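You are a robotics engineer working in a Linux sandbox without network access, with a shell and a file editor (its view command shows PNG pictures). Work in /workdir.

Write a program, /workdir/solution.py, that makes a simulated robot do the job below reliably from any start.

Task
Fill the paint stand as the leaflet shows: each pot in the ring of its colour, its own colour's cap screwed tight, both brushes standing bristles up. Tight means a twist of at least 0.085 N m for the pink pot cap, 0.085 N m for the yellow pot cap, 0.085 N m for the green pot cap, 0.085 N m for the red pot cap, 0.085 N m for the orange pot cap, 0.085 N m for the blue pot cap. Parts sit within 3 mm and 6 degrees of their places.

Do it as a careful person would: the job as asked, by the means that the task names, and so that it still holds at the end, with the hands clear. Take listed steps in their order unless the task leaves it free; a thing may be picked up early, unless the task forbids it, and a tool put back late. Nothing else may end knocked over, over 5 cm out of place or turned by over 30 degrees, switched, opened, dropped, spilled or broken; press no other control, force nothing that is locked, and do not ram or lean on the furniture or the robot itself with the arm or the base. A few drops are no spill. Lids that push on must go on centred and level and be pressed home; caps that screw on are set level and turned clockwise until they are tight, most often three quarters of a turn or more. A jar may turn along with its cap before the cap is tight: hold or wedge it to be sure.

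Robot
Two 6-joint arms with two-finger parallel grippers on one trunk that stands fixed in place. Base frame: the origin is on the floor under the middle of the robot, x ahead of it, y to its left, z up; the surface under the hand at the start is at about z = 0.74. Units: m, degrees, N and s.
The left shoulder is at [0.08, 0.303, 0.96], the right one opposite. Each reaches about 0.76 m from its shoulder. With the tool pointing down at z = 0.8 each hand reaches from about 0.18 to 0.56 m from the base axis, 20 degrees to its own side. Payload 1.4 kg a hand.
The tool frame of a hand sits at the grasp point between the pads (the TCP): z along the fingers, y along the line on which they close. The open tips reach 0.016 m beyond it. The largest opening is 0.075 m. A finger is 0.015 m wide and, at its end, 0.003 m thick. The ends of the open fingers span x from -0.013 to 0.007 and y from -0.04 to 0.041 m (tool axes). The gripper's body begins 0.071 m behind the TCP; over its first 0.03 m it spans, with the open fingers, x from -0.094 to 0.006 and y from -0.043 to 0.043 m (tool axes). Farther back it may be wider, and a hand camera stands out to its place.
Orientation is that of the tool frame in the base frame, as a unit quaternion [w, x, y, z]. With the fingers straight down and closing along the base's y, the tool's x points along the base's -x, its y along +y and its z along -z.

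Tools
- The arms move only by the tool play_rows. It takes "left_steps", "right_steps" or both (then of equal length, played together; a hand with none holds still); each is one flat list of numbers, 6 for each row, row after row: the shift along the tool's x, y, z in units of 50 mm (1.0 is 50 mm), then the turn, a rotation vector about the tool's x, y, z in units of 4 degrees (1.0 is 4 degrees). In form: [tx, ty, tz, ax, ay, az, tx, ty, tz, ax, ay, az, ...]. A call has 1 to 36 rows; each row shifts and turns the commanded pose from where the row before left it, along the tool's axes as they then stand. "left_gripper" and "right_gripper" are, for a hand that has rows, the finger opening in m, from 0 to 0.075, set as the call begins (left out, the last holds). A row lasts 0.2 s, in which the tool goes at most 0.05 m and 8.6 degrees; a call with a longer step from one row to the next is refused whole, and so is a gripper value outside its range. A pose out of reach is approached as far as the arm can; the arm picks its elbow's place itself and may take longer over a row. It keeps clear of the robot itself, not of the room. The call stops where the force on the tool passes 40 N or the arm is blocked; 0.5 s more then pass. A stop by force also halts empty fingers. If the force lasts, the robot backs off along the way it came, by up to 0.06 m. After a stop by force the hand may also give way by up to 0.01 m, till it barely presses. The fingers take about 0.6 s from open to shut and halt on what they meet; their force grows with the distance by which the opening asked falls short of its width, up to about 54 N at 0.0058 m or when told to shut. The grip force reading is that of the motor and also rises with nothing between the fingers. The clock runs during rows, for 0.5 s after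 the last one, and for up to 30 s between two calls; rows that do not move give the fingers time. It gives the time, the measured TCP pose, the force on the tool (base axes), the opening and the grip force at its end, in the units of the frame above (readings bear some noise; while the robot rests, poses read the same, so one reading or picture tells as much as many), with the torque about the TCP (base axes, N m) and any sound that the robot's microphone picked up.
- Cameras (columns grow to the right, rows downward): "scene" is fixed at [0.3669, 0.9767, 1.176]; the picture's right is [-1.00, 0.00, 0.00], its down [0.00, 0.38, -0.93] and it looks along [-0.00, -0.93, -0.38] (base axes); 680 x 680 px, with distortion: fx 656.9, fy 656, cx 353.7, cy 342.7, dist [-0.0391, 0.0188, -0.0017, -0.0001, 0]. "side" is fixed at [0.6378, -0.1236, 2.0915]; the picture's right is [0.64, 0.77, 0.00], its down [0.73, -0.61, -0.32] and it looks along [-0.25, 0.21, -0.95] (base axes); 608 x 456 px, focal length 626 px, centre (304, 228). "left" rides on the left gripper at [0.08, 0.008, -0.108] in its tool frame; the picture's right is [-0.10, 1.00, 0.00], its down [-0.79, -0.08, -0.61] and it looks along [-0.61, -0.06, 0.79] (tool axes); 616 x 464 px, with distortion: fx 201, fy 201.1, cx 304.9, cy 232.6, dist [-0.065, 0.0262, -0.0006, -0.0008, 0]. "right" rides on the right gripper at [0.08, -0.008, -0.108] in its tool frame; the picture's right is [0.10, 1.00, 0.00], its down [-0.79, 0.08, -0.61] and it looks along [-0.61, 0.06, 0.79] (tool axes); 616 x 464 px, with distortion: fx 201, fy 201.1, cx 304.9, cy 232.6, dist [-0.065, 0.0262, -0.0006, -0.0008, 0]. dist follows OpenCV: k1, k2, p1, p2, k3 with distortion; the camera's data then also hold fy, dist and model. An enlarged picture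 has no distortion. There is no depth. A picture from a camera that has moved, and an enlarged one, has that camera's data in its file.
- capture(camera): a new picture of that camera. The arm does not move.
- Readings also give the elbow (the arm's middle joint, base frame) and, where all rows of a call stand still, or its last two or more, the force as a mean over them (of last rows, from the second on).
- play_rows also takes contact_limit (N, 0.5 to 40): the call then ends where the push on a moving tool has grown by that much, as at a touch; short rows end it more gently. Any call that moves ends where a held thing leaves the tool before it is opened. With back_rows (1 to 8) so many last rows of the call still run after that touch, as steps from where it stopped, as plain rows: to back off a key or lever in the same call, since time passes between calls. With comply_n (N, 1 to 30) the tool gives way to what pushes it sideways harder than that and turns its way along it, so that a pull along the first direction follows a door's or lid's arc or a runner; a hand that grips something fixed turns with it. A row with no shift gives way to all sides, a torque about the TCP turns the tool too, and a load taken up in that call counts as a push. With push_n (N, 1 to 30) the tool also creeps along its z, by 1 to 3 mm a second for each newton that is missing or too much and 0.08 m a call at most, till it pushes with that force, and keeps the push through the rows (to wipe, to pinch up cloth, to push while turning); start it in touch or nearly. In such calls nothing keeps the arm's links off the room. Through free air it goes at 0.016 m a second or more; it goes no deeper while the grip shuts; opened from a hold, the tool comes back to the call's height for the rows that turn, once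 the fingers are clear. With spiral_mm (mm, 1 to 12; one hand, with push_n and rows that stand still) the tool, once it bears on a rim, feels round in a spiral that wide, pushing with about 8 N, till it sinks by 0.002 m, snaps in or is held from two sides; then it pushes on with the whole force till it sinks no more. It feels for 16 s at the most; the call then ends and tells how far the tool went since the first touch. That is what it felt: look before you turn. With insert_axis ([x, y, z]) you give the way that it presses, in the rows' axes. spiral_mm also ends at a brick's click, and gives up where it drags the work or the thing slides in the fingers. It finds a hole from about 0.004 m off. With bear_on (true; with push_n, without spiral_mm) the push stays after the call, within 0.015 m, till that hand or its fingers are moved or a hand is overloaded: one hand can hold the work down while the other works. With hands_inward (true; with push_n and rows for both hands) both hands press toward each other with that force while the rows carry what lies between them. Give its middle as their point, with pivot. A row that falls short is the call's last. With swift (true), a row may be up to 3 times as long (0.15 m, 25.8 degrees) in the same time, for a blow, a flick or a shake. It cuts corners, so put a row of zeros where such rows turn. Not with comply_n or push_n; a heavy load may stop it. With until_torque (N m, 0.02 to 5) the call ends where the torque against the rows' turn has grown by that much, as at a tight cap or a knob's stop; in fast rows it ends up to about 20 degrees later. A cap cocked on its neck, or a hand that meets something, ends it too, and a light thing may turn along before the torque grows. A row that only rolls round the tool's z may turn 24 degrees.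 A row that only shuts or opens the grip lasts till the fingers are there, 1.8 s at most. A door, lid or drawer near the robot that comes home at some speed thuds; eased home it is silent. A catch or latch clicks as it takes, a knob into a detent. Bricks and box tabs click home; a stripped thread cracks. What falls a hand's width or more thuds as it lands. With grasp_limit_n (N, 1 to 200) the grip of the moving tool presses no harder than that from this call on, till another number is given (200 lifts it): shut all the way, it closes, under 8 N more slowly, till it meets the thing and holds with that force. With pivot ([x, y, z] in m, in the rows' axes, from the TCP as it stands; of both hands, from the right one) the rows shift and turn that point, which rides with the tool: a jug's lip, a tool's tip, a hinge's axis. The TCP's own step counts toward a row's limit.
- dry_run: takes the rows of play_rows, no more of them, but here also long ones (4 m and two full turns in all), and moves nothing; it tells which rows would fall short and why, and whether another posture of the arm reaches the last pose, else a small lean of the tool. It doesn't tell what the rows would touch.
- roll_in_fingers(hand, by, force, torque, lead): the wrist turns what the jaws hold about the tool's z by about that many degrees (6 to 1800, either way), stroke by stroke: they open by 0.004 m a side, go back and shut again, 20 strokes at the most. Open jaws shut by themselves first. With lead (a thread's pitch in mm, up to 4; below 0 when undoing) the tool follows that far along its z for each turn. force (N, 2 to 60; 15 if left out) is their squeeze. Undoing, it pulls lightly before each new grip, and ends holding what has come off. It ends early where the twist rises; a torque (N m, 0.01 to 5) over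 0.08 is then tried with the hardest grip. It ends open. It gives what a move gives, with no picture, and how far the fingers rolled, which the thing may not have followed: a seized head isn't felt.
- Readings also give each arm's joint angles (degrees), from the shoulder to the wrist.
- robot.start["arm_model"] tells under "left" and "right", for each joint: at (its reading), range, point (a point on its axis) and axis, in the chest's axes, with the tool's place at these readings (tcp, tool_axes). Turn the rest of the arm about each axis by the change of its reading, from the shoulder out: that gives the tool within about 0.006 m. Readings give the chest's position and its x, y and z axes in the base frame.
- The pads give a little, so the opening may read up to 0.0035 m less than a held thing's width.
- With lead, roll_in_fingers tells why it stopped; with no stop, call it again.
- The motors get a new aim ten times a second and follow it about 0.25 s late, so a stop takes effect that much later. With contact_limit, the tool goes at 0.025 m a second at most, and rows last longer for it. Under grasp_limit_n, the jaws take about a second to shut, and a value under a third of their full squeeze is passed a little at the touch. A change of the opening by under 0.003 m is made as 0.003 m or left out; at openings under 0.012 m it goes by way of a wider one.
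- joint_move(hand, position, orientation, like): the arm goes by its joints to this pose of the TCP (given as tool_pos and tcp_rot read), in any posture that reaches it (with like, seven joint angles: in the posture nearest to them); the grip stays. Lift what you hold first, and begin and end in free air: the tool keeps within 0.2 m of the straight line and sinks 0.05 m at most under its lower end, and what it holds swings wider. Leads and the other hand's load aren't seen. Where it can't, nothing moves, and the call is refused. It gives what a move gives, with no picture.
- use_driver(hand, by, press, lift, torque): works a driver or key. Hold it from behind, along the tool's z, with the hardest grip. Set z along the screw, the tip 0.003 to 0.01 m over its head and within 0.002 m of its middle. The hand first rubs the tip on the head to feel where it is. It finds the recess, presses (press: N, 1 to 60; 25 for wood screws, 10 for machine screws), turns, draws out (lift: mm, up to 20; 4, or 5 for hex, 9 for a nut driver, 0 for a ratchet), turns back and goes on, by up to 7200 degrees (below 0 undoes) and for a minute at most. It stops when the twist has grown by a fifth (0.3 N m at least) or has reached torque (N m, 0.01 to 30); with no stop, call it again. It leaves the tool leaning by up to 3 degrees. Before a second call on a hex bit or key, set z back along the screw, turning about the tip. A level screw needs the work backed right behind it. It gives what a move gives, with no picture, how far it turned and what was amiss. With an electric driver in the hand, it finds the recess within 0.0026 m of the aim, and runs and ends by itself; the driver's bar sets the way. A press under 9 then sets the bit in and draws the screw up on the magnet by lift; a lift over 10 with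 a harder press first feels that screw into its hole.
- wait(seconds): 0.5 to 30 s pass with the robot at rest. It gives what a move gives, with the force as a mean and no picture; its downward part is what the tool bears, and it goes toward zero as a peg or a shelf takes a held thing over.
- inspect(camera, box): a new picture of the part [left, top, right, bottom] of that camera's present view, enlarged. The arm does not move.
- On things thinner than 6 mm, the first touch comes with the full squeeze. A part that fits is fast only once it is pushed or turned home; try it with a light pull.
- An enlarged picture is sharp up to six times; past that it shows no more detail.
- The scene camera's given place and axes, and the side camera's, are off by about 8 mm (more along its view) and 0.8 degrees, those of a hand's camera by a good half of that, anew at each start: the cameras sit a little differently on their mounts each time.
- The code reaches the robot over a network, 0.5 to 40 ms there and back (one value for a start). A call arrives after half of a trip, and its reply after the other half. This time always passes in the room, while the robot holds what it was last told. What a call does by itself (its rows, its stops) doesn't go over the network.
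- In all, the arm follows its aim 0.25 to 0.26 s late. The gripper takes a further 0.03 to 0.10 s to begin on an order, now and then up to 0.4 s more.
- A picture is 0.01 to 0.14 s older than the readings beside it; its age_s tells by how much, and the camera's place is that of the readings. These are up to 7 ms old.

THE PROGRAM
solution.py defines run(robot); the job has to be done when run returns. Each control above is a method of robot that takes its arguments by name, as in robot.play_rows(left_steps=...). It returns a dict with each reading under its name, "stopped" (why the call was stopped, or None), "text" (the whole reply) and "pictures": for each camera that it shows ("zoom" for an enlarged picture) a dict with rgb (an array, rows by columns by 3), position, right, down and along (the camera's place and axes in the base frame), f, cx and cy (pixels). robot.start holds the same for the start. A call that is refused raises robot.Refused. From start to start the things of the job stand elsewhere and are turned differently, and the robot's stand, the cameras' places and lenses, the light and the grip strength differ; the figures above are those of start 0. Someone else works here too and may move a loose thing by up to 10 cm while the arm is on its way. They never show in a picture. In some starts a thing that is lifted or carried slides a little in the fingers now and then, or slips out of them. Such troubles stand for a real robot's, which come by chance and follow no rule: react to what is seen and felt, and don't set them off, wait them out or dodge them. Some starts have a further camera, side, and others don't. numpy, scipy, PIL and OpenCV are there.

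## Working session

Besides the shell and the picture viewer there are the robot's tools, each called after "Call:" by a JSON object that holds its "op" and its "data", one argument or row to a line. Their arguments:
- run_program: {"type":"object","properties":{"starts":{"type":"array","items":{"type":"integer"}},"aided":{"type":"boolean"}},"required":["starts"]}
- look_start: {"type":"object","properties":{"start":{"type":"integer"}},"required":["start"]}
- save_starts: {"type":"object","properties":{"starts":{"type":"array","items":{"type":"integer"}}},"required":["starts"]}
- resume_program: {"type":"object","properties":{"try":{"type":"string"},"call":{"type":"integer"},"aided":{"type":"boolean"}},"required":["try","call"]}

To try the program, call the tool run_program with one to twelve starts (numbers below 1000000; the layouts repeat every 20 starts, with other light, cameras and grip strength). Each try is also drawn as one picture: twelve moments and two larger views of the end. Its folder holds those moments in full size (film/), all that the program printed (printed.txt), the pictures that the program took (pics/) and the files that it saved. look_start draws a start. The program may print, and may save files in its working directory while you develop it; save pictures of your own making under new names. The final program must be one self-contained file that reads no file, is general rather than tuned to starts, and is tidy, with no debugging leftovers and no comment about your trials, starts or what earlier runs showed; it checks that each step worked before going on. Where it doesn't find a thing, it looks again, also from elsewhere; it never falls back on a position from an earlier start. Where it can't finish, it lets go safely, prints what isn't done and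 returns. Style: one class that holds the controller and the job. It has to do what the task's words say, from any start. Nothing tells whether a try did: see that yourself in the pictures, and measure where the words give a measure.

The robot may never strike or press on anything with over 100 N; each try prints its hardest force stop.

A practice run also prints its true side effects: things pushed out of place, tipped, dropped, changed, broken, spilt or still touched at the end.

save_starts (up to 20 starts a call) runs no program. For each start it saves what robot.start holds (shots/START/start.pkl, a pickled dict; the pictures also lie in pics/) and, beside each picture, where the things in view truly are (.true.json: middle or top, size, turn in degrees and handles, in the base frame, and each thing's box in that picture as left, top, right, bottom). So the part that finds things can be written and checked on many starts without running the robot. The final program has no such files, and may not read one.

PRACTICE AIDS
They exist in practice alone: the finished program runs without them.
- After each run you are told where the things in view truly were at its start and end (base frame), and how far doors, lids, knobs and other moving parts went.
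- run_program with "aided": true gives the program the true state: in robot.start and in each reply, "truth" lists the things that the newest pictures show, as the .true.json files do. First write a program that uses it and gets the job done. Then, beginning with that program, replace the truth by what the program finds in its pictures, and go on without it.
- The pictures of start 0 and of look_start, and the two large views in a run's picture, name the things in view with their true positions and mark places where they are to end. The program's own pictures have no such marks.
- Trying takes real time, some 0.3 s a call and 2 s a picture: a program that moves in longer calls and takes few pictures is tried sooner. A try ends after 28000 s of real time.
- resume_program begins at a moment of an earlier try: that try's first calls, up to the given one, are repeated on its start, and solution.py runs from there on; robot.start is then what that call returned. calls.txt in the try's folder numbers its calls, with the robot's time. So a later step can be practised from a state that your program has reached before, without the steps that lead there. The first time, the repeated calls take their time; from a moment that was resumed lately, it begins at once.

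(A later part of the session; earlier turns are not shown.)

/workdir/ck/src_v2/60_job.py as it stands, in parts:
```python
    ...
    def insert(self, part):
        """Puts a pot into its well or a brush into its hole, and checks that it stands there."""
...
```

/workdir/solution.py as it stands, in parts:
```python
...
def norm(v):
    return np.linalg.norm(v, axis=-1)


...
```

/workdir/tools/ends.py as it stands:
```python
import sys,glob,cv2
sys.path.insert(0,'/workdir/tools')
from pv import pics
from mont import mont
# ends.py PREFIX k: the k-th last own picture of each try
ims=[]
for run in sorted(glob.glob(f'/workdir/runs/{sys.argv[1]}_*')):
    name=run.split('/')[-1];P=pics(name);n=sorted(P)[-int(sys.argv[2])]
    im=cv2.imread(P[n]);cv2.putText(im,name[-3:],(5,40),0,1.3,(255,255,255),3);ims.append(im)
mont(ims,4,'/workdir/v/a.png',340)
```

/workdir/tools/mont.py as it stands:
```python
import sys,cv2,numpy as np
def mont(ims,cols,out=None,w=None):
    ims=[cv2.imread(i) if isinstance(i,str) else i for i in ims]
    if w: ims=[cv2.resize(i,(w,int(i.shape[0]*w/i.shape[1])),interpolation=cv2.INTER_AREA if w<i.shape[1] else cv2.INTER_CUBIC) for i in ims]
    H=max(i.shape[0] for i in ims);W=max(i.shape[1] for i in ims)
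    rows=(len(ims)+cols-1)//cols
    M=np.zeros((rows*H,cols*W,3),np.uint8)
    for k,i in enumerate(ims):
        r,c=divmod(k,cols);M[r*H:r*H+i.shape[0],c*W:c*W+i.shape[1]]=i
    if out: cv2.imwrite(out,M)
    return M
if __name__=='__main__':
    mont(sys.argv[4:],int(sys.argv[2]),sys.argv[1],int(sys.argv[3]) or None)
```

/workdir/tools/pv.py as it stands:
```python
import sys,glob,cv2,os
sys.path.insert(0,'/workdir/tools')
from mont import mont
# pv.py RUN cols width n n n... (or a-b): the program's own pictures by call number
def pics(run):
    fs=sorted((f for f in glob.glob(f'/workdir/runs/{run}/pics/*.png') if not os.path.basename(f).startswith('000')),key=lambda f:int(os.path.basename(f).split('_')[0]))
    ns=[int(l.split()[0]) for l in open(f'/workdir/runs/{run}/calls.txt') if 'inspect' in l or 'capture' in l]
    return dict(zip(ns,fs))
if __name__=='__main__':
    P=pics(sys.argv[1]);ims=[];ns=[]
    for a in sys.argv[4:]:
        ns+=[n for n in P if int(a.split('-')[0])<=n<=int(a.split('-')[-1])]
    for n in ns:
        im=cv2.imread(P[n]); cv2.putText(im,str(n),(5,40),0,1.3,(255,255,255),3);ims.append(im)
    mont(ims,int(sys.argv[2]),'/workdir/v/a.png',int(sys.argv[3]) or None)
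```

Call:
{"op": "run_program", "data": {
  "starts": [810,830,802,805,809,813,800,803,804,808,815,819],
  "aided": false
}}

```text
start 810: the program ran to its end; ended at 1341 s after 838 calls; force stops 0; side effects: none; picture: runs/070_start810/film.png
truly, at the start (base frame, m): paint stand middle [0.579, -0.087, 0.757], turned 20.0 degrees; pink paint pot middle [0.639, 0.259, 0.763], turned -52.0 degrees; yellow paint pot middle [0.482, 0.292, 0.763], turned -152.0 degrees; green paint pot middle [0.519, 0.223, 0.763], turned -94.0 degrees; red paint pot middle [0.62, 0.171, 0.763], turned -27.0 degrees; orange paint pot middle [0.463, 0.204, 0.763], turned -127.0 degrees; blue paint pot middle [0.56, 0.275, 0.763], turned -102.0 degrees; chubby brush middle [0.513, -0.407, 0.762], turned -90.0 degrees; chubby brush middle [0.512, -0.453, 0.762], turned -90.0 degrees; pink pot cap middle [0.449, -0.357, 0.751], turned -130.0 degrees; yellow pot cap middle [0.601, -0.359, 0.751], turned -50.0 degrees; green pot cap middle [0.509, -0.304, 0.751], turned -110.0 degrees; red pot cap middle [0.433, -0.303, 0.751], turned -150.0 degrees; orange pot cap middle [0.525, -0.358, 0.751], turned -90.0 degrees; blue pot cap middle [0.585, -0.304, 0.751], turned -70.0 degrees; cap tray middle [0.517, -0.372, 0.75], turned -90.0 degrees
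truly, at the end (base frame, m): paint stand middle [0.58, -0.086, 0.757], turned 20.0 degrees; pink paint pot middle [0.508, -0.076, 0.779], turned 78.0 degrees; yellow paint pot middle [0.567, -0.054, 0.779], turned -22.0 degrees; green paint pot middle [0.628, -0.032, 0.779], turned 16.0 degrees; red paint pot middle [0.531, -0.14, 0.779], turned 115.0 degrees; orange paint pot middle [0.59, -0.118, 0.779], turned 0.0 degrees; blue paint pot middle [0.65, -0.097, 0.779], turned 47.0 degrees; chubby brush middle [0.453, -0.096, 0.815], turned -43.0 degrees; chubby brush middle [0.682, -0.012, 0.815], turned -30.0 degrees; pink pot cap middle [0.508, -0.076, 0.794], turned 121.0 degrees; yellow pot cap middle [0.567, -0.054, 0.794], turned -161.0 degrees; green pot cap middle [0.628, -0.032, 0.794], turned 105.0 degrees; red pot cap middle [0.531, -0.14, 0.794], turned 76.0 degrees; orange pot cap middle [0.59, -0.118, 0.794], turned 142.0 degrees; blue pot cap middle [0.65, -0.097, 0.794], turned -178.0 degrees; cap tray middle [0.517, -0.369, 0.75], turned -91.0 degrees
The paint stand is filled.

start 830: the program ran to its end; ended at 1367 s after 845 calls; force stops 0; side effects: none; picture: runs/070_start830/film.png
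truly, at the start (base frame, m): paint stand middle [0.579, -0.087, 0.757], turned 20.0 degrees; pink paint pot middle [0.639, 0.259, 0.763], turned -52.0 degrees; yellow paint pot middle [0.482, 0.292, 0.763], turned -152.0 degrees; green paint pot middle [0.519, 0.223, 0.763], turned -94.0 degrees; red paint pot middle [0.62, 0.171, 0.763], turned -27.0 degrees; orange paint pot middle [0.463, 0.204, 0.763], turned -127.0 degrees; blue paint pot middle [0.56, 0.275, 0.763], turned -102.0 degrees; chubby brush middle [0.513, -0.407, 0.762], turned -90.0 degrees; chubby brush middle [0.512, -0.453, 0.762], turned -90.0 degrees; pink pot cap middle [0.449, -0.357, 0.751], turned -130.0 degrees; yellow pot cap middle [0.601, -0.359, 0.751], turned -50.0 degrees; green pot cap middle [0.509, -0.304, 0.751], turned -110.0 degrees; red pot cap middle [0.433, -0.303, 0.751], turned -150.0 degrees; orange pot cap middle [0.525, -0.358, 0.751], turned -90.0 degrees; blue pot cap middle [0.585, -0.304, 0.751], turned -70.0 degrees; cap tray middle [0.517, -0.372, 0.75], turned -90.0 degrees
truly, at the end (base frame, m): paint stand middle [0.58, -0.086, 0.757], turned 20.0 degrees; pink paint pot middle [0.507, -0.076, 0.779], turned 80.0 degrees; yellow paint pot middle [0.567, -0.054, 0.779], turned -123.0 degrees; green paint pot middle [0.629, -0.032, 0.779], turned 18.0 degrees; red paint pot middle [0.532, -0.14, 0.779], turned 107.0 degrees; orange paint pot middle [0.591, -0.118, 0.779], turned 5.0 degrees; blue paint pot middle [0.651, -0.096, 0.779], turned -34.0 degrees; chubby brush middle [0.453, -0.096, 0.815], turned -42.0 degrees; chubby brush middle [0.682, -0.012, 0.815], turned -33.0 degrees; pink pot cap middle [0.507, -0.076, 0.794], turned 115.0 degrees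; yellow pot cap middle [0.567, -0.054, 0.794], turned 110.0 degrees; green pot cap middle [0.629, -0.032, 0.794], turned 106.0 degrees; red pot cap middle [0.532, -0.14, 0.794], turned 76.0 degrees; orange pot cap middle [0.591, -0.118, 0.794], turned 141.0 degrees; blue pot cap middle [0.651, -0.096, 0.794], turned 97.0 degrees; cap tray middle [0.517, -0.372, 0.75], turned -90.0 degrees
The paint stand is filled.

start 802: the program ran to its end; ended at 1434 s after 872 calls; force stops 0; side effects: none; picture: runs/070_start802/film.png
truly, at the start (base frame, m): paint stand middle [0.534, -0.04, 0.757], turned 13.0 degrees; pink paint pot middle [0.597, 0.34, 0.763], turned -36.0 degrees; yellow paint pot middle [0.438, 0.328, 0.763], turned -136.0 degrees; green paint pot middle [0.509, 0.258, 0.763], turned 117.0 degrees; red paint pot middle [0.604, 0.251, 0.763], turned -11.0 degrees; orange paint pot middle [0.444, 0.238, 0.763], turned -111.0 degrees; blue paint pot middle [0.494, 0.331, 0.763], turned 20.0 degrees; chubby brush middle [0.531, -0.35, 0.762], turned -90.0 degrees; chubby brush middle [0.531, -0.396, 0.762], turned -90.0 degrees; pink pot cap middle [0.467, -0.301, 0.751], turned -130.0 degrees; yellow pot cap middle [0.619, -0.301, 0.751], turned -50.0 degrees; green pot cap middle [0.527, -0.247, 0.751], turned -110.0 degrees; red pot cap middle [0.451, -0.247, 0.751], turned -150.0 degrees; orange pot cap middle [0.543, -0.301, 0.751], turned -90.0 degrees; blue pot cap middle [0.603, -0.247, 0.751], turned -70.0 degrees; pot tray middle [0.521, 0.289, 0.747], turned -86.0 degrees
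truly, at the end (base frame, m): paint stand middle [0.536, -0.039, 0.757], turned 13.0 degrees; pink paint pot middle [0.465, -0.02, 0.779], turned 95.0 degrees; yellow paint pot middle [0.529, -0.006, 0.779], turned 4.0 degrees; green paint pot middle [0.59, 0.009, 0.779], turned -78.0 degrees; red paint pot middle [0.48, -0.086, 0.779], turned 125.0 degrees; orange paint pot middle [0.544, -0.072, 0.779], turned -166.0 degrees; blue paint pot middle [0.606, -0.058, 0.779], turned -92.0 degrees; chubby brush middle [0.409, -0.033, 0.815], turned -43.0 degrees; chubby brush middle [0.647, 0.021, 0.815], turned -34.0 degrees; pink pot cap middle [0.465, -0.02, 0.794], turned 140.0 degrees; yellow pot cap middle [0.529, -0.006, 0.794], turned -141.0 degrees; green pot cap middle [0.59, 0.009, 0.794], turned 159.0 degrees; red pot cap middle [0.48, -0.086, 0.794], turned 76.0 degrees; orange pot cap middle [0.544, -0.072, 0.794], turned -50.0 degrees; blue pot cap middle [0.606, -0.058, 0.794], turned -68.0 degrees; cap tray middle [0.535, -0.314, 0.75], turned -90.0 degrees
The paint stand is filled.

start 805: the program ran to its end; ended at 1551 s after 961 calls; force stops 0; side effects: none; picture: runs/070_start805/film.png
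truly, at the start (base frame, m): paint stand middle [0.571, -0.091, 0.757], turned 160.0 degrees; pink paint pot middle [0.583, 0.3, 0.763], turned -22.0 degrees; yellow paint pot middle [0.431, 0.25, 0.763], turned -122.0 degrees; green paint pot middle [0.553, 0.209, 0.763], turned 56.0 degrees; red paint pot middle [0.611, 0.215, 0.763], turned 3.0 degrees; orange paint pot middle [0.459, 0.165, 0.763], turned -97.0 degrees; blue paint pot middle [0.507, 0.275, 0.763], turned -72.0 degrees; chubby brush middle [0.51, -0.396, 0.762], turned -88.0 degrees; chubby brush middle [0.511, -0.442, 0.762], turned -88.0 degrees; pink pot cap middle [0.444, -0.349, 0.751], turned -128.0 degrees; yellow pot cap middle [0.596, -0.344, 0.751], turned -48.0 degrees; green pot cap middle [0.502, -0.293, 0.751], turned -108.0 degrees; red pot cap middle [0.426, -0.296, 0.751], turned -148.0 degrees; orange pot cap middle [0.52, -0.347, 0.751], turned -88.0 degrees; blue pot cap middle [0.578, -0.291, 0.751], turned -68.0 degrees; cap tray middle [0.513, -0.361, 0.75], turned -88.0 degrees
truly, at the end (base frame, m): paint stand middle [0.572, -0.09, 0.757], turned 160.0 degrees; pink paint pot middle [0.62, -0.144, 0.779], turned 49.0 degrees; yellow paint pot middle [0.56, -0.122, 0.779], turned -101.0 degrees; green paint pot middle [0.501, -0.1, 0.779], turned -180.0 degrees; red paint pot middle [0.644, -0.08, 0.779], turned 141.0 degrees; orange paint pot middle [0.585, -0.058, 0.779], turned 22.0 degrees; blue paint pot middle [0.524, -0.036, 0.779], turned -49.0 degrees; chubby brush middle [0.675, -0.164, 0.815], turned -62.0 degrees; chubby brush middle [0.446, -0.081, 0.815], turned -44.0 degrees; pink pot cap middle [0.62, -0.144, 0.794], turned 92.0 degrees; yellow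 pot cap middle [0.56, -0.122, 0.794], turned 101.0 degrees; green pot cap middle [0.501, -0.1, 0.794], turned 140.0 degrees; red pot cap middle [0.644, -0.08, 0.794], turned 79.0 degrees; orange pot cap middle [0.585, -0.058, 0.794], turned 151.0 degrees; blue pot cap middle [0.524, -0.036, 0.794], turned 67.0 degrees; cap tray middle [0.513, -0.361, 0.75], turned -88.0 degrees
Setback: the fingers did not shut on the green pot
The paint stand is filled.

start 809: the program ran to its end; ended at 1546 s after 962 calls; force stops 0; side effects: none; picture: runs/070_start809/film.png
truly, at the start (base frame, m): paint stand middle [0.575, 0.038, 0.757], turned -24.0 degrees; pink paint pot middle [0.606, 0.385, 0.763], turned -32.0 degrees; yellow paint pot middle [0.447, 0.362, 0.763], turned -132.0 degrees; green paint pot middle [0.533, 0.274, 0.763], turned -15.0 degrees; red paint pot middle [0.618, 0.296, 0.763], turned -7.0 degrees; orange paint pot middle [0.46, 0.273, 0.763], turned -107.0 degrees; blue paint pot middle [0.526, 0.338, 0.763], turned 112.0 degrees; chubby brush middle [0.53, -0.295, 0.762], turned -87.0 degrees; chubby brush middle [0.532, -0.341, 0.762], turned -87.0 degrees; pink pot cap middle [0.464, -0.249, 0.751], turned -127.0 degrees; yellow pot cap middle [0.616, -0.242, 0.751], turned -47.0 degrees; green pot cap middle [0.521, -0.192, 0.751], turned -107.0 degrees; red pot cap middle [0.445, -0.195, 0.751], turned -147.0 degrees; orange pot cap middle [0.54, -0.245, 0.751], turned -87.0 degrees; blue pot cap middle [0.597, -0.189, 0.751], turned -67.0 degrees; cap tray middle [0.532, -0.26, 0.75], turned -87.0 degrees
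truly, at the end (base frame, m): paint stand middle [0.576, 0.037, 0.757], turned -24.0 degrees; pink paint pot middle [0.533, 0.094, 0.779], turned 1.0 degrees; yellow paint pot middle [0.59, 0.068, 0.779], turned 5.0 degrees; green paint pot middle [0.648, 0.042, 0.779], turned 114.0 degrees; red paint pot middle [0.505, 0.032, 0.779], turned 114.0 degrees; orange paint pot middle [0.562, 0.006, 0.779], turned -1.0 degrees; blue paint pot middle [0.621, -0.02, 0.779], turned -122.0 degrees; chubby brush middle [0.479, 0.118, 0.815], turned -19.0 degrees; chubby brush middle [0.701, 0.018, 0.815], turned -47.0 degrees; pink pot cap middle [0.533, 0.094, 0.794], turned 42.0 degrees; yellow pot cap middle [0.59, 0.068, 0.794], turned -138.0 degrees; green pot cap middle [0.648, 0.042, 0.794], turned 154.0 degrees; red pot cap middle [0.505, 0.032, 0.794], turned 76.0 degrees; orange pot cap middle [0.562, 0.006, 0.794], turned 55.0 degrees; blue pot cap middle [0.621, -0.02, 0.794], turned 148.0 degrees; blue plug middle [0.627, -0.537, 0.746], turned -90.0 degrees
The paint stand is filled.

start 813: the program ran to its end; ended at 1463 s after 874 calls; force stops 0; side effects: none; picture: runs/070_start813/film.png
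truly, at the start (base frame, m): paint stand middle [0.571, -0.017, 0.757], turned -78.0 degrees; pink paint pot middle [0.579, 0.327, 0.763], turned -41.0 degrees; yellow paint pot middle [0.42, 0.33, 0.763], turned -141.0 degrees; green paint pot middle [0.486, 0.261, 0.763], turned -23.0 degrees; red paint pot middle [0.577, 0.237, 0.763], turned -16.0 degrees; orange paint pot middle [0.417, 0.24, 0.763], turned -116.0 degrees; blue paint pot middle [0.499, 0.328, 0.763], turned -91.0 degrees; chubby brush middle [0.464, -0.352, 0.762], turned -93.0 degrees; chubby brush middle [0.461, -0.398, 0.762], turned -93.0 degrees; pink pot cap middle [0.403, -0.3, 0.751], turned -133.0 degrees; yellow pot cap middle [0.555, -0.309, 0.751], turned -53.0 degrees; green pot cap middle [0.466, -0.249, 0.751], turned -113.0 degrees; red pot cap middle [0.39, -0.245, 0.751], turned -153.0 degrees; orange pot cap middle [0.479, -0.304, 0.751], turned -93.0 degrees; blue pot cap middle [0.542, -0.254, 0.751], turned -73.0 degrees; cap tray middle [0.47, -0.318, 0.75], turned -93.0 degrees
truly, at the end (base frame, m): paint stand middle [0.573, -0.016, 0.757], turned -78.0 degrees; pink paint pot middle [0.592, 0.054, 0.779], turned 54.0 degrees; yellow paint pot middle [0.606, -0.009, 0.779], turned 10.0 degrees; green paint pot middle [0.619, -0.071, 0.779], turned 80.0 degrees; red paint pot middle [0.526, 0.04, 0.779], turned 125.0 degrees; orange paint pot middle [0.539, -0.023, 0.779], turned 48.0 degrees; blue paint pot middle [0.552, -0.086, 0.779], turned 37.0 degrees; chubby brush middle [0.58, 0.11, 0.815], turned -17.0 degrees; chubby brush middle [0.631, -0.129, 0.815], turned -80.0 degrees; pink pot cap middle [0.592, 0.054, 0.794], turned 67.0 degrees; yellow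 pot cap middle [0.606, -0.009, 0.794], turned -117.0 degrees; green pot cap middle [0.619, -0.071, 0.794], turned 85.0 degrees; red pot cap middle [0.526, 0.04, 0.794], turned 79.0 degrees; orange pot cap middle [0.539, -0.023, 0.794], turned -142.0 degrees; blue pot cap middle [0.552, -0.086, 0.794], turned 152.0 degrees; cap tray middle [0.47, -0.316, 0.75], turned -93.0 degrees
Setback: the right hand cannot reach [ 0.501 -0.41   0.755]
The paint stand is filled.

start 800: the program ran to its end; ended at 1229 s after 782 calls; force stops 0; side effects: none; picture: runs/070_start800/film.png
truly, at the start (base frame, m): paint stand middle [0.387, 0.135, 0.757], turned 96.0 degrees; pink paint pot middle [0.472, 0.471, 0.763], turned -38.0 degrees; yellow paint pot middle [0.313, 0.464, 0.763], turned -138.0 degrees; green paint pot middle [0.373, 0.372, 0.763], turned 10.0 degrees; red paint pot middle [0.476, 0.381, 0.763], turned -13.0 degrees; orange paint pot middle [0.316, 0.374, 0.763], turned -113.0 degrees; blue paint pot middle [0.413, 0.476, 0.763], turned -74.0 degrees; chubby brush middle [0.356, -0.199, 0.762], turned -92.0 degrees; chubby brush middle [0.355, -0.245, 0.762], turned -92.0 degrees; pink pot cap middle [0.294, -0.148, 0.751], turned -132.0 degrees; yellow pot cap middle [0.446, -0.153, 0.751], turned -52.0 degrees; green pot cap middle [0.356, -0.096, 0.751], turned -112.0 degrees; red pot cap middle [0.28, -0.094, 0.751], turned -152.0 degrees; orange pot cap middle [0.37, -0.151, 0.751], turned -92.0 degrees; blue pot cap middle [0.431, -0.099, 0.751], turned -72.0 degrees; pot tray middle [0.394, 0.423, 0.747], turned -88.0 degrees
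truly, at the end (base frame, m): paint stand middle [0.388, 0.135, 0.757], turned 96.0 degrees; pink paint pot middle [0.362, 0.068, 0.779], turned 67.0 degrees; yellow paint pot middle [0.355, 0.131, 0.779], turned -32.0 degrees; green paint pot middle [0.347, 0.195, 0.779], turned 145.0 degrees; red paint pot middle [0.429, 0.075, 0.779], turned 113.0 degrees; orange paint pot middle [0.421, 0.139, 0.779], turned -9.0 degrees; blue paint pot middle [0.415, 0.203, 0.779], turned 47.0 degrees; chubby brush middle [0.368, 0.01, 0.815], turned -53.0 degrees; chubby brush middle [0.34, 0.252, 0.815], turned -34.0 degrees; pink pot cap middle [0.362, 0.068, 0.794], turned 99.0 degrees; yellow pot cap middle [0.355, 0.131, 0.794], turned 159.0 degrees; green pot cap middle [0.347, 0.195, 0.794], turned 130.0 degrees; red pot cap middle [0.429, 0.075, 0.794], turned 84.0 degrees; orange pot cap middle [0.421, 0.139, 0.794], turned 141.0 degrees; blue pot cap middle [0.415, 0.203, 0.794], turned 166.0 degrees; pot tray middle [0.394, 0.423, 0.747], turned -88.0 degrees
The paint stand is filled.

start 803: the program ran to its end; ended at 1369 s after 863 calls; force stops 0; side effects: none; picture: runs/070_start803/film.png
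truly, at the start (base frame, m): paint stand middle [0.381, 0.043, 0.757], turned 27.0 degrees; pink paint pot middle [0.471, 0.377, 0.763], turned -34.0 degrees; yellow paint pot middle [0.312, 0.359, 0.763], turned -134.0 degrees; green paint pot middle [0.402, 0.279, 0.763], turned -59.0 degrees; red paint pot middle [0.481, 0.287, 0.763], turned -9.0 degrees; orange paint pot middle [0.322, 0.27, 0.763], turned -109.0 degrees; blue paint pot middle [0.395, 0.343, 0.763], turned 39.0 degrees; chubby brush middle [0.371, -0.305, 0.762], turned -101.0 degrees; chubby brush middle [0.362, -0.35, 0.762], turned -101.0 degrees; pink pot cap middle [0.318, -0.245, 0.751], turned -141.0 degrees; yellow pot cap middle [0.467, -0.274, 0.751], turned -61.0 degrees; green pot cap middle [0.387, -0.203, 0.751], turned -121.0 degrees; red pot cap middle [0.312, -0.189, 0.751], turned -161.0 degrees; orange pot cap middle [0.392, -0.259, 0.751], turned -101.0 degrees; blue pot cap middle [0.461, -0.218, 0.751], turned -81.0 degrees; pot tray middle [0.397, 0.323, 0.747], turned -84.0 degrees
truly, at the end (base frame, m): paint stand middle [0.382, 0.042, 0.757], turned 27.0 degrees; pink paint pot middle [0.311, 0.043, 0.779], turned 58.0 degrees; yellow paint pot middle [0.367, 0.073, 0.779], turned -122.0 degrees; green paint pot middle [0.423, 0.103, 0.779], turned 52.0 degrees; red paint pot middle [0.341, -0.016, 0.779], turned 20.0 degrees; orange paint pot middle [0.398, 0.013, 0.779], turned 19.0 degrees; blue paint pot middle [0.455, 0.042, 0.779], turned 165.0 degrees; chubby brush middle [0.258, 0.017, 0.815], turned -21.0 degrees; chubby brush middle [0.475, 0.129, 0.815], turned -18.0 degrees; pink pot cap middle [0.311, 0.043, 0.794], turned 57.0 degrees; yellow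 pot cap middle [0.367, 0.073, 0.794], turned 122.0 degrees; green pot cap middle [0.423, 0.103, 0.794], turned 80.0 degrees; red pot cap middle [0.341, -0.016, 0.794], turned -40.0 degrees; orange pot cap middle [0.398, 0.013, 0.794], turned 127.0 degrees; blue pot cap middle [0.455, 0.042, 0.794], turned 131.0 degrees; blue plug middle [0.477, -0.537, 0.746], turned -90.0 degrees
Setback: the blue cap is not seen well
The paint stand is filled.

start 804: the program ran to its end; ended at 1353 s after 830 calls; force stops 0; side effects: none; picture: runs/070_start804/film.png
truly, at the start (base frame, m): paint stand middle [0.489, 0.073, 0.757], turned 127.0 degrees; pink paint pot middle [0.565, 0.42, 0.763], turned -40.0 degrees; yellow paint pot middle [0.405, 0.42, 0.763], turned -140.0 degrees; green paint pot middle [0.508, 0.323, 0.763], turned 156.0 degrees; red paint pot middle [0.565, 0.33, 0.763], turned -15.0 degrees; orange paint pot middle [0.405, 0.33, 0.763], turned -115.0 degrees; blue paint pot middle [0.485, 0.42, 0.763], turned -90.0 degrees; chubby brush middle [0.481, -0.25, 0.762], turned -90.0 degrees; chubby brush middle [0.481, -0.296, 0.762], turned -90.0 degrees; pink pot cap middle [0.417, -0.201, 0.751], turned -130.0 degrees; yellow pot cap middle [0.569, -0.201, 0.751], turned -50.0 degrees; green pot cap middle [0.477, -0.147, 0.751], turned -110.0 degrees; red pot cap middle [0.401, -0.147, 0.751], turned -150.0 degrees; orange pot cap middle [0.493, -0.201, 0.751], turned -90.0 degrees; blue pot cap middle [0.553, -0.147, 0.751], turned -70.0 degrees; pot tray middle [0.485, 0.375, 0.747], turned -90.0 degrees
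truly, at the end (base frame, m): paint stand middle [0.49, 0.073, 0.757], turned 127.0 degrees; pink paint pot middle [0.502, 0.002, 0.779], turned 80.0 degrees; yellow paint pot middle [0.463, 0.053, 0.779], turned -23.0 degrees; green paint pot middle [0.425, 0.104, 0.779], turned -69.0 degrees; red paint pot middle [0.556, 0.043, 0.779], turned 119.0 degrees; orange paint pot middle [0.518, 0.094, 0.779], turned 14.0 degrees; blue paint pot middle [0.479, 0.145, 0.779], turned 44.0 degrees; chubby brush middle [0.535, -0.045, 0.815], turned 5.0 degrees; chubby brush middle [0.389, 0.15, 0.815], turned -15.0 degrees; pink pot cap middle [0.502, 0.002, 0.794], turned 45.0 degrees; yellow pot cap middle [0.463, 0.053, 0.794], turned 146.0 degrees; green pot cap middle [0.425, 0.104, 0.794], turned 164.0 degrees; red pot cap middle [0.556, 0.043, 0.794], turned 83.0 degrees; orange pot cap middle [0.518, 0.094, 0.794], turned -165.0 degrees; blue pot cap middle [0.479, 0.145, 0.794], turned 165.0 degrees; pot tray middle [0.485, 0.375, 0.747], turned -90.0 degrees
Setback: the orange pot is not seen well
The paint stand is filled.

start 808: the program ran to its end; ended at 1322 s after 826 calls; force stops 0; side effects: none; picture: runs/070_start808/film.png
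truly, at the start (base frame, m): paint stand middle [0.363, 0.077, 0.757], turned 167.0 degrees; pink paint pot middle [0.399, 0.391, 0.763], turned -50.0 degrees; yellow paint pot middle [0.241, 0.42, 0.763], turned -150.0 degrees; green paint pot middle [0.304, 0.317, 0.763], turned -75.0 degrees; red paint pot middle [0.383, 0.303, 0.763], turned -25.0 degrees; orange paint pot middle [0.225, 0.332, 0.763], turned -125.0 degrees; blue paint pot middle [0.3, 0.391, 0.763], turned -10.0 degrees; chubby brush middle [0.321, -0.248, 0.762], turned -86.0 degrees; chubby brush middle [0.324, -0.294, 0.762], turned -86.0 degrees; pink pot cap middle [0.254, -0.203, 0.751], turned -126.0 degrees; yellow pot cap middle [0.406, -0.193, 0.751], turned -46.0 degrees; green pot cap middle [0.311, -0.145, 0.751], turned -106.0 degrees; red pot cap middle [0.235, -0.15, 0.751], turned -146.0 degrees; orange pot cap middle [0.33, -0.198, 0.751], turned -86.0 degrees; blue pot cap middle [0.387, -0.141, 0.751], turned -66.0 degrees; cap tray middle [0.323, -0.213, 0.75], turned -86.0 degrees
truly, at the end (base frame, m): paint stand middle [0.364, 0.077, 0.757], turned 167.0 degrees; pink paint pot middle [0.417, 0.029, 0.779], turned 62.0 degrees; yellow paint pot middle [0.357, 0.044, 0.779], turned -88.0 degrees; green paint pot middle [0.295, 0.059, 0.779], turned 32.0 degrees; red paint pot middle [0.435, 0.095, 0.779], turned 111.0 degrees; orange paint pot middle [0.372, 0.11, 0.779], turned -68.0 degrees; blue paint pot middle [0.309, 0.125, 0.779], turned 40.0 degrees; chubby brush middle [0.474, 0.015, 0.815], turned -51.0 degrees; chubby brush middle [0.237, 0.072, 0.815], turned 96.0 degrees; pink pot cap middle [0.417, 0.029, 0.794], turned 53.0 degrees; yellow pot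 cap middle [0.357, 0.044, 0.794], turned 153.0 degrees; green pot cap middle [0.295, 0.059, 0.794], turned 134.0 degrees; red pot cap middle [0.435, 0.095, 0.794], turned 121.0 degrees; orange pot cap middle [0.372, 0.11, 0.794], turned 103.0 degrees; blue pot cap middle [0.309, 0.125, 0.794], turned 133.0 degrees; blue plug middle [0.427, -0.513, 0.746], turned -90.0 degrees
Setback: there is no room to take the orange pot from this side
Setback: the purple brush slipped out of the fingers
Setback: something is in the way of the right hand
The paint stand is filled.

start 815: the program ran to its end; ended at 1282 s after 818 calls; force stops 0; side effects: none; picture: runs/070_start815/film.png
truly, at the start (base frame, m): paint stand middle [0.486, 0.084, 0.757], turned -78.0 degrees; pink paint pot middle [0.515, 0.42, 0.763], turned -40.0 degrees; yellow paint pot middle [0.355, 0.42, 0.763], turned -140.0 degrees; green paint pot middle [0.427, 0.364, 0.763], turned -29.0 degrees; red paint pot middle [0.515, 0.33, 0.763], turned -15.0 degrees; orange paint pot middle [0.355, 0.33, 0.763], turned -115.0 degrees; blue paint pot middle [0.435, 0.42, 0.763], turned -90.0 degrees; chubby brush middle [0.425, -0.255, 0.762], turned -92.0 degrees; chubby brush middle [0.424, -0.301, 0.762], turned -92.0 degrees; pink pot cap middle [0.363, -0.203, 0.751], turned -132.0 degrees; yellow pot cap middle [0.515, -0.208, 0.751], turned -52.0 degrees; green pot cap middle [0.425, -0.151, 0.751], turned -112.0 degrees; red pot cap middle [0.349, -0.149, 0.751], turned -152.0 degrees; orange pot cap middle [0.439, -0.206, 0.751], turned -92.0 degrees; blue pot cap middle [0.501, -0.154, 0.751], turned -72.0 degrees; pot tray middle [0.435, 0.375, 0.747], turned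 -90.0 degrees
truly, at the end (base frame, m): paint stand middle [0.487, 0.083, 0.757], turned -78.0 degrees; pink paint pot middle [0.508, 0.152, 0.779], turned 99.0 degrees; yellow paint pot middle [0.521, 0.09, 0.779], turned -16.0 degrees; green paint pot middle [0.533, 0.028, 0.779], turned 24.0 degrees; red paint pot middle [0.442, 0.139, 0.779], turned 133.0 degrees; orange paint pot middle [0.454, 0.076, 0.779], turned 10.0 degrees; blue paint pot middle [0.467, 0.013, 0.779], turned 25.0 degrees; chubby brush middle [0.544, -0.03, 0.815], turned -68.0 degrees; chubby brush middle [0.495, 0.21, 0.815], turned -10.0 degrees; pink pot cap middle [0.508, 0.152, 0.794], turned 115.0 degrees; yellow pot cap middle [0.521, 0.09, 0.794], turned 144.0 degrees; green pot cap middle [0.533, 0.028, 0.794], turned 115.0 degrees; red pot cap middle [0.442, 0.139, 0.794], turned 86.0 degrees; orange pot cap middle [0.454, 0.076, 0.794], turned 115.0 degrees; blue pot cap middle [0.467, 0.013, 0.794], turned 155.0 degrees; blue plug middle [0.527, -0.513, 0.746], turned -90.0 degrees
The paint stand is filled.

start 819: the program ran to its end; ended at 1267 s after 801 calls; force stops 0; side effects: none; picture: runs/070_start819/film.png
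truly, at the start (base frame, m): paint stand middle [0.432, 0.183, 0.757], turned -16.0 degrees; pink paint pot middle [0.515, 0.47, 0.763], turned -40.0 degrees; yellow paint pot middle [0.355, 0.47, 0.763], turned -140.0 degrees; green paint pot middle [0.419, 0.485, 0.763], turned -55.0 degrees; red paint pot middle [0.515, 0.38, 0.763], turned -15.0 degrees; orange paint pot middle [0.355, 0.38, 0.763], turned -115.0 degrees; blue paint pot middle [0.453, 0.431, 0.763], turned -88.0 degrees; chubby brush middle [0.433, -0.197, 0.762], turned -92.0 degrees; chubby brush middle [0.432, -0.243, 0.762], turned -92.0 degrees; pink pot cap middle [0.37, -0.147, 0.751], turned -132.0 degrees; yellow pot cap middle [0.522, -0.151, 0.751], turned -52.0 degrees; green pot cap middle [0.432, -0.094, 0.751], turned -112.0 degrees; red pot cap middle [0.356, -0.092, 0.751], turned -152.0 degrees; orange pot cap middle [0.446, -0.149, 0.751], turned -92.0 degrees; blue pot cap middle [0.508, -0.096, 0.751], turned -72.0 degrees; green plug middle [0.527, -0.377, 0.746], turned -90.0 degrees
truly, at the end (base frame, m): paint stand middle [0.433, 0.183, 0.757], turned -16.0 degrees; pink paint pot middle [0.381, 0.233, 0.779], turned 101.0 degrees; yellow paint pot middle [0.443, 0.216, 0.779], turned -4.0 degrees; green paint pot middle [0.505, 0.199, 0.779], turned 76.0 degrees; red paint pot middle [0.363, 0.168, 0.779], turned 116.0 degrees; orange paint pot middle [0.425, 0.15, 0.779], turned 16.0 degrees; blue paint pot middle [0.485, 0.133, 0.779], turned 47.0 degrees; chubby brush middle [0.559, 0.183, 0.815], turned -41.0 degrees; chubby brush middle [0.324, 0.248, 0.815], turned -62.0 degrees; pink pot cap middle [0.381, 0.233, 0.794], turned 113.0 degrees; yellow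 pot cap middle [0.443, 0.216, 0.794], turned -142.0 degrees; green pot cap middle [0.505, 0.199, 0.794], turned 130.0 degrees; red pot cap middle [0.363, 0.168, 0.794], turned 81.0 degrees; orange pot cap middle [0.425, 0.15, 0.794], turned 139.0 degrees; blue pot cap middle [0.485, 0.133, 0.794], turned 160.0 degrees; pot tray middle [0.435, 0.425, 0.747], turned -90.0 degrees
The paint stand is filled.
```

```bash
cd /workdir; cmp solution.py ck/solution_v7.py && cmp solution.py runs/070_start819/solution.py && echo "solution.py is the tested file"
python3 - <<'E'
import numpy as np
# end positions as reported: stand (x, y, yaw), pots pink yellow green red orange blue, two brushes
D={810:((.58,-.086,20),[.508,-.076,.567,-.054,.628,-.032,.531,-.14,.59,-.118,.65,-.097,.453,-.096,.682,-.012]),
830:((.58,-.086,20),[.507,-.076,.567,-.054,.629,-.032,.532,-.14,.591,-.118,.651,-.096,.453,-.096,.682,-.012]),
802:((.536,-.039,13),[.465,-.02,.529,-.006,.59,.009,.48,-.086,.544,-.072,.606,-.058,.409,-.033,.647,.021]),
805:((.572,-.09,160),[.62,-.144,.56,-.122,.501,-.1,.644,-.08,.585,-.058,.524,-.036,.675,-.164,.446,-.081]),
809:((.576,.037,-24),[.533,.094,.59,.068,.648,.042,.505,.032,.562,.006,.621,-.02,.479,.118,.701,.018]),
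813:((.573,-.016,-78),[.592,.054,.606,-.009,.619,-.071,.526,.04,.539,-.023,.552,-.086,.58,.11,.631,-.129]),
800:((.388,.135,96),[.362,.068,.355,.131,.347,.195,.429,.075,.421,.139,.415,.203,.368,.01,.34,.252]),
803:((.382,.042,27),[.311,.043,.367,.073,.423,.103,.341,-.016,.398,.013,.455,.042,.258,.017,.475,.129]),
804:((.49,.073,127),[.502,.002,.463,.053,.425,.104,.556,.043,.518,.094,.479,.145,.535,-.045,.389,.15]),
808:((.364,.077,167),[.417,.029,.357,.044,.295,.059,.435,.095,.372,.11,.309,.125,.474,.015,.237,.072]),
815:((.487,.083,-78),[.508,.152,.521,.09,.533,.028,.442,.139,.454,.076,.467,.013,.544,-.03,.495,.21]),
819:((.433,.183,-16),[.381,.233,.443,.216,.505,.199,.363,.168,.425,.15,.485,.133,.559,.183,.324,.248])}
H=np.array([(-.064,.034),(0,.034),(.064,.034),(-.064,-.034),(0,-.034),(.064,-.034),(-.122,.034),(.122,.034)])
for s,((x,y,a),v) in D.items():
    a=np.radians(a);R=np.array([[np.cos(a),-np.sin(a)],[np.sin(a),np.cos(a)]]);L=(np.reshape(v,(8,2))-[x,y])@R
    L[6:]=L[6:][np.argsort(L[6:,0])]; e=np.linalg.norm(L-H,axis=1)*1e3
    print(s,'pots max %.1f mm, brushes max %.1f mm'%(e[:6].max(),e[6:].max()))
E
python3 tools/ends.py 070 2; python3 -c "
import cv2;print(cv2.imread('/workdir/v/a.png').shape)"
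```

```text
solution.py is the tested file
810 pots max 2.0 mm, brushes max 1.1 mm
830 pots max 1.4 mm, brushes max 1.1 mm
802 pots max 1.4 mm, brushes max 0.6 mm
805 pots max 1.4 mm, brushes max 0.8 mm
809 pots max 1.6 mm, brushes max 0.7 mm
813 pots max 1.1 mm, brushes max 1.0 mm
800 pots max 1.1 mm, brushes max 1.6 mm
803 pots max 1.8 mm, brushes max 1.3 mm
804 pots max 1.0 mm, brushes max 1.3 mm
808 pots max 1.8 mm, brushes max 1.9 mm
815 pots max 1.6 mm, brushes max 1.8 mm
819 pots max 1.5 mm, brushes max 1.7 mm
(765, 1360, 3)
```

View /workdir/v/a.png

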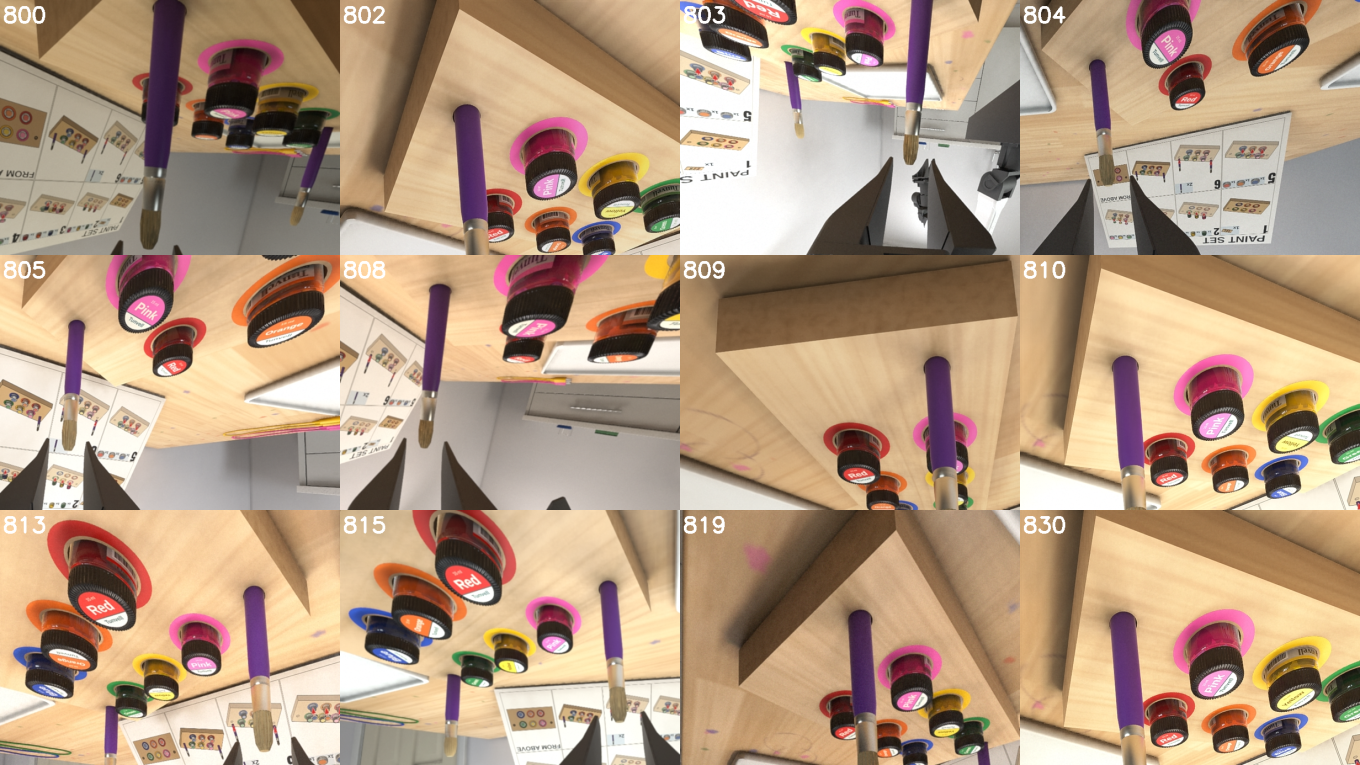

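```bash
cd /workdir; python3 - <<'E'
import sys,glob,cv2
sys.path.insert(0,'tools')
from mont import mont
ims=[]
for d in sorted(glob.glob('runs/070_start*')):
    im=cv2.imread(d+'/film.png'); print(im.shape,end=' ')
    ims.append(im)
cv2.imwrite('v/b.png',cv2.resize(ims[5],None,fx=.7,fy=.7,interpolation=cv2.INTER_AREA))
print(cv2.imread(sorted(glob.glob('runs/070_start808/film/*'))[-1]).shape)
E
tail -135 runs/070_start808/calls.txt | awk '{printf "%s:%s ", $1, substr($4,1,4)}'
```

```text
(1000, 1280, 3) (1000, 1280, 3) (1000, 1280, 3) (1000, 1280, 3) (1000, 1280, 3) (1000, 1280, 3) (1000, 1280, 3) (1000, 1280, 3) (1000, 1280, 3) (1000, 1280, 3) (1000, 1280, 3) (1000, 1280, 3) (400, 640, 3)
692:play 693:play 694:play 695:play 696:play 697:insp 698:play 699:play 700:play 701:play 702:play 703:insp 704:play 705:play 706:play 707:play 708:insp 709:insp 710:play 711:join 712:play 713:join 714:play 715:insp 716:insp 717:play 718:insp 719:play 720:play 721:play 722:insp 723:play 724:play 725:join 726:insp 727:play 728:join 729:play 730:insp 731:insp 732:play 733:insp 734:play 735:play 736:play 737:join 738:play 739:insp 740:insp 741:play 742:insp 743:play 744:play 745:play 746:insp 747:play 748:join 749:insp 750:insp 751:insp 752:insp 753:play 754:insp 755:insp 756:play 757:insp 758:insp 759:play 760:insp 761:insp 762:play 763:insp 764:insp 765:play 766:insp 767:insp 768:play 769:insp 770:insp 771:play 772:insp 773:insp 774:play 775:insp 776:insp 777:play 778:play 779:insp 780:insp 781:play 782:join 783:play 784:insp 785:insp 786:play 787:insp 788:play 789:play 790:play 791:insp 792:play 793:join 794:insp 795:insp 796:play 797:join 798:insp 799:insp 800:insp 801:insp 802:insp 803:play 804:insp 805:insp 806:insp 807:play 808:insp 809:insp 810:insp 811:play 812:insp 813:insp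 814:insp 815:play 816:insp 817:insp 818:insp 819:play 820:play 821:insp 822:insp 823:play 824:join 825:play 826:join 
```

View /workdir/v/b.png

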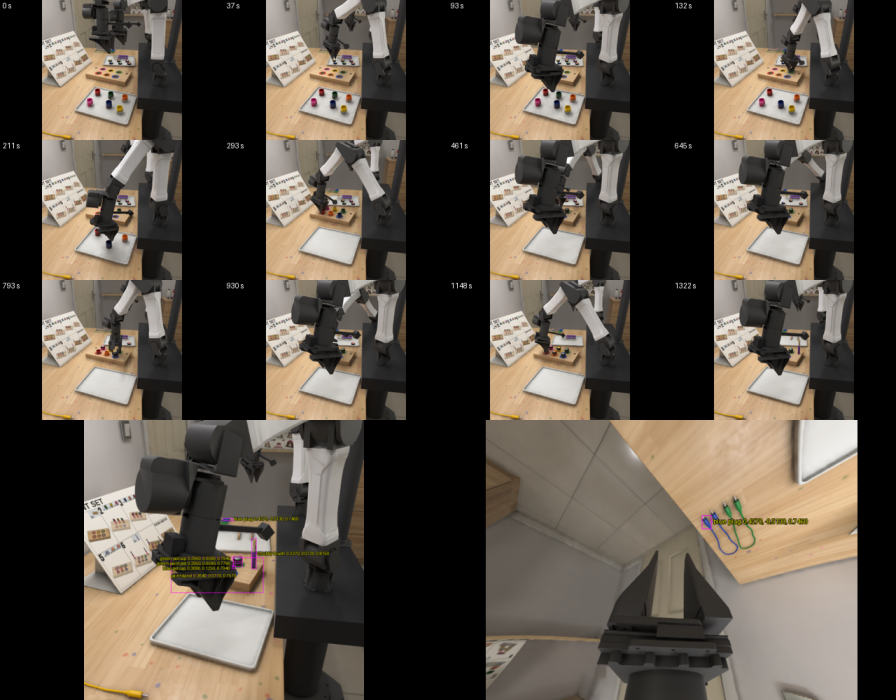

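```bash
cd /workdir; python3 - <<'E'
import sys,glob,cv2,re
sys.path.insert(0,'tools')
from mont import mont
from pv import pics
ims=[]
for d in sorted(glob.glob('runs/070_start*')):
    L=[l.split() for l in open(d+'/calls.txt')]; s=''.join(l[3][0] for l in L)
    hits=[m.start() for m in re.finditer('(?=ppiipj)',s)]
    n=int(L[hits[-2]+3][0]); im=cv2.imread(pics(d.split('/')[1])[n]); cv2.putText(im,d[-3:],(5,50),0,1.6,(255,255,255),4); ims.append(im)
mont(ims,4,'v/b.png',300)
E
python3 tools/pv.py 070_start808 6 230 664-716
```

```text
(no output)
```

View /workdir/v/b.png

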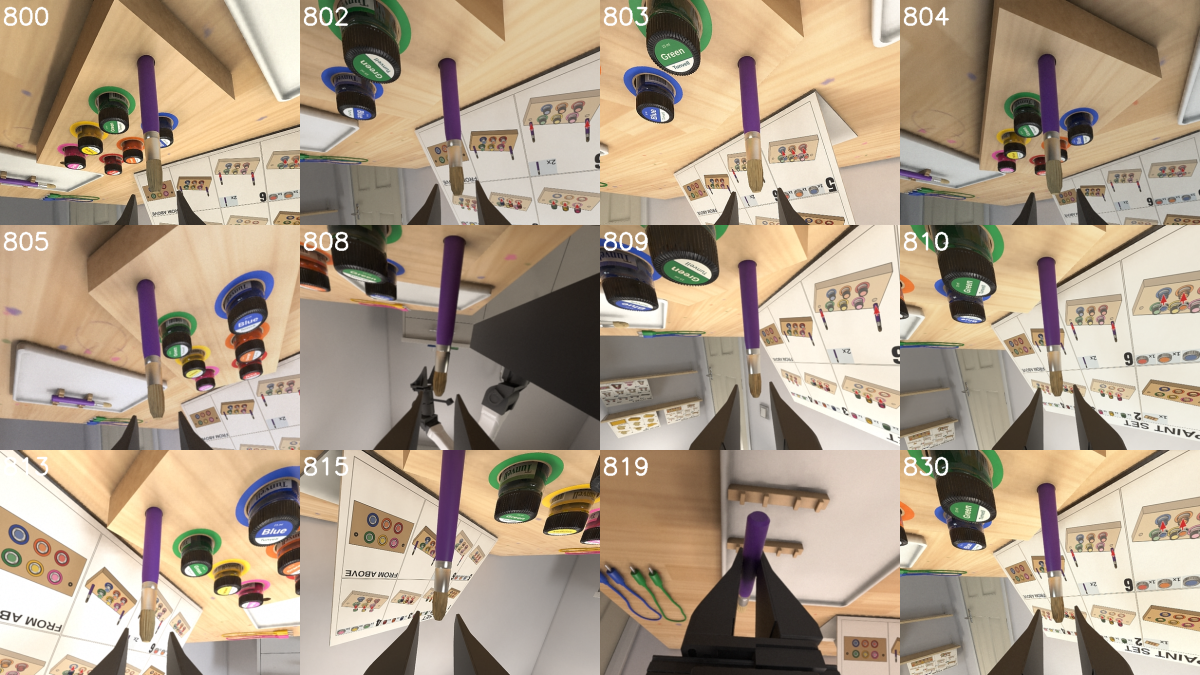

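View /workdir/v/a.png

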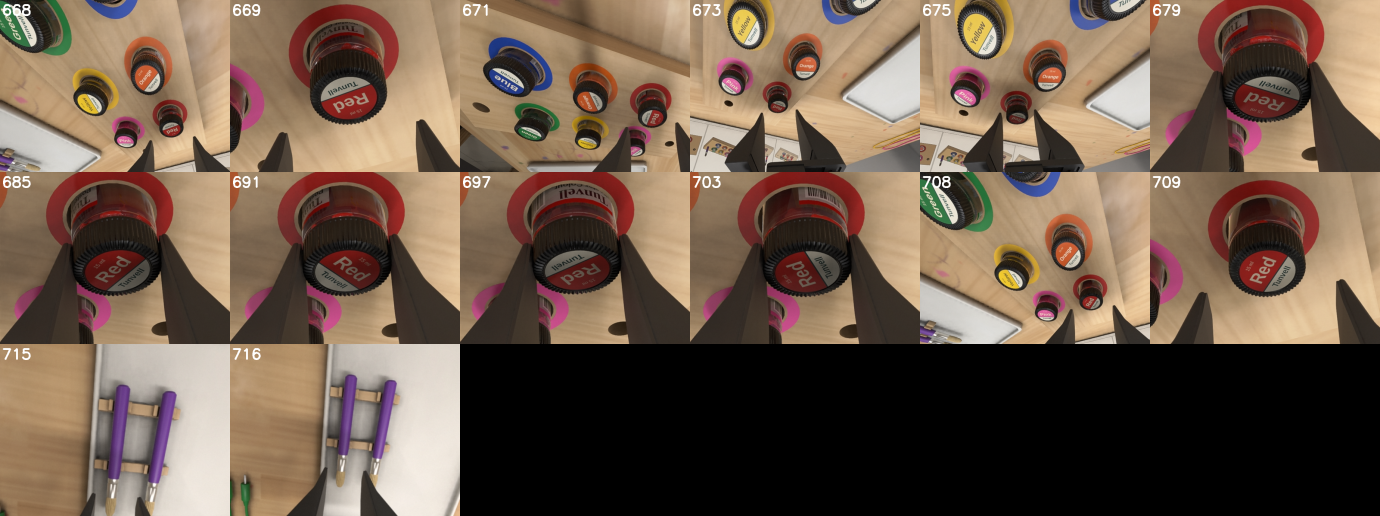

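```bash
cd /workdir; python3 - <<'E'
import sys,glob,cv2,re
sys.path.insert(0,'tools')
from mont import mont
from pv import pics
ims=[]
L=[l.split() for l in open('runs/070_start819/calls.txt')]; s=''.join(l[3][0] for l in L)
hits=[m.start() for m in re.finditer('(?=ppiipj)',s)]; P=pics('070_start819')
for h in hits[-4:]:
    n=int(L[h+3][0]); im=cv2.imread(P[n]); cv2.putText(im,'819:%d'%n,(5,50),0,1.4,(255,255,255),4); ims.append(im)
P=pics('070_start808')
for n in (722,726,730,731,733,739,742,746):
    im=cv2.imread(P[n]); cv2.putText(im,'808:%d'%n,(5,50),0,1.4,(255,255,255),4); ims.append(im)
mont(ims,4,'v/a.png',300)
E
grep -n '#' solution.py | grep -v -- '-----' | cut -c1-150
```

```text
17:Setback = RuntimeError  # raised where a step did not work and has to be tried again
19:# The arms. Joints: base, shoulder, elbow, wrist pitch, wrist yaw, roll.
33:# The hands, in the tool's frame. Balls (x, y, z, radius) cover them; a finger's y counts from its pad.
42:# The stand, in its own frame: the origin is the middle of its top.
53:# The parts are round. Heights on them count from the middle of their foot.
62:# How the hands work. An approach is the turn and tilt that a hand prefers; each setback brings on the next.
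63:# A lookout is a distance from the arm's base, a turn inward and a tilt.
73:# Each paint's range of hues and least saturation, and the lines on each part that pictures are matched with:
74:# (radius, height, which half) for circles, (radius, from height, to height) for sides, in millimetres.
85:# A fallen pot or cap is matched as a cylinder of this radius and half length. Its surface has three zones, with
86:# borders that count along its profile from the edge of its foot, and with shares of paint, black, white and other.
565:            # The mouth is all paint, or glare within paint; beyond it and beside it there is none.
570:            # A coloured and white label in a black rim.
642:            # Toward its edges the glossy handle mirrors the wood and looks redder.
644:        # A pot's lines: its rim, the coloured band on its label, and the lower end of its label or paint.
703:        # It may have swung in the fingers or come to lie aslant; such a match has to be clearly better.
792:        # What is learnt from the rings: 18 errors of each arm, then the stand's x, y and turn.
1296:                # An arm that only just reaches fails if the grasp turns out a little steeper.
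1315:            # The pose that is commanded to press a cap lies far lower, and it too must be clear of the robot.
1399:            # Every other time, a fallen pot is taken higher up, over a tray's rim that it may have rolled against.
1423:                # It goes deeper into the fingers, the more so where there is nothing under it.
1665:        # The hand learns both ends of its swing above the cap before it comes down round it.
1674:            # Fingers that reach down to the pot turn it too, so that such a stroke does not count.
```

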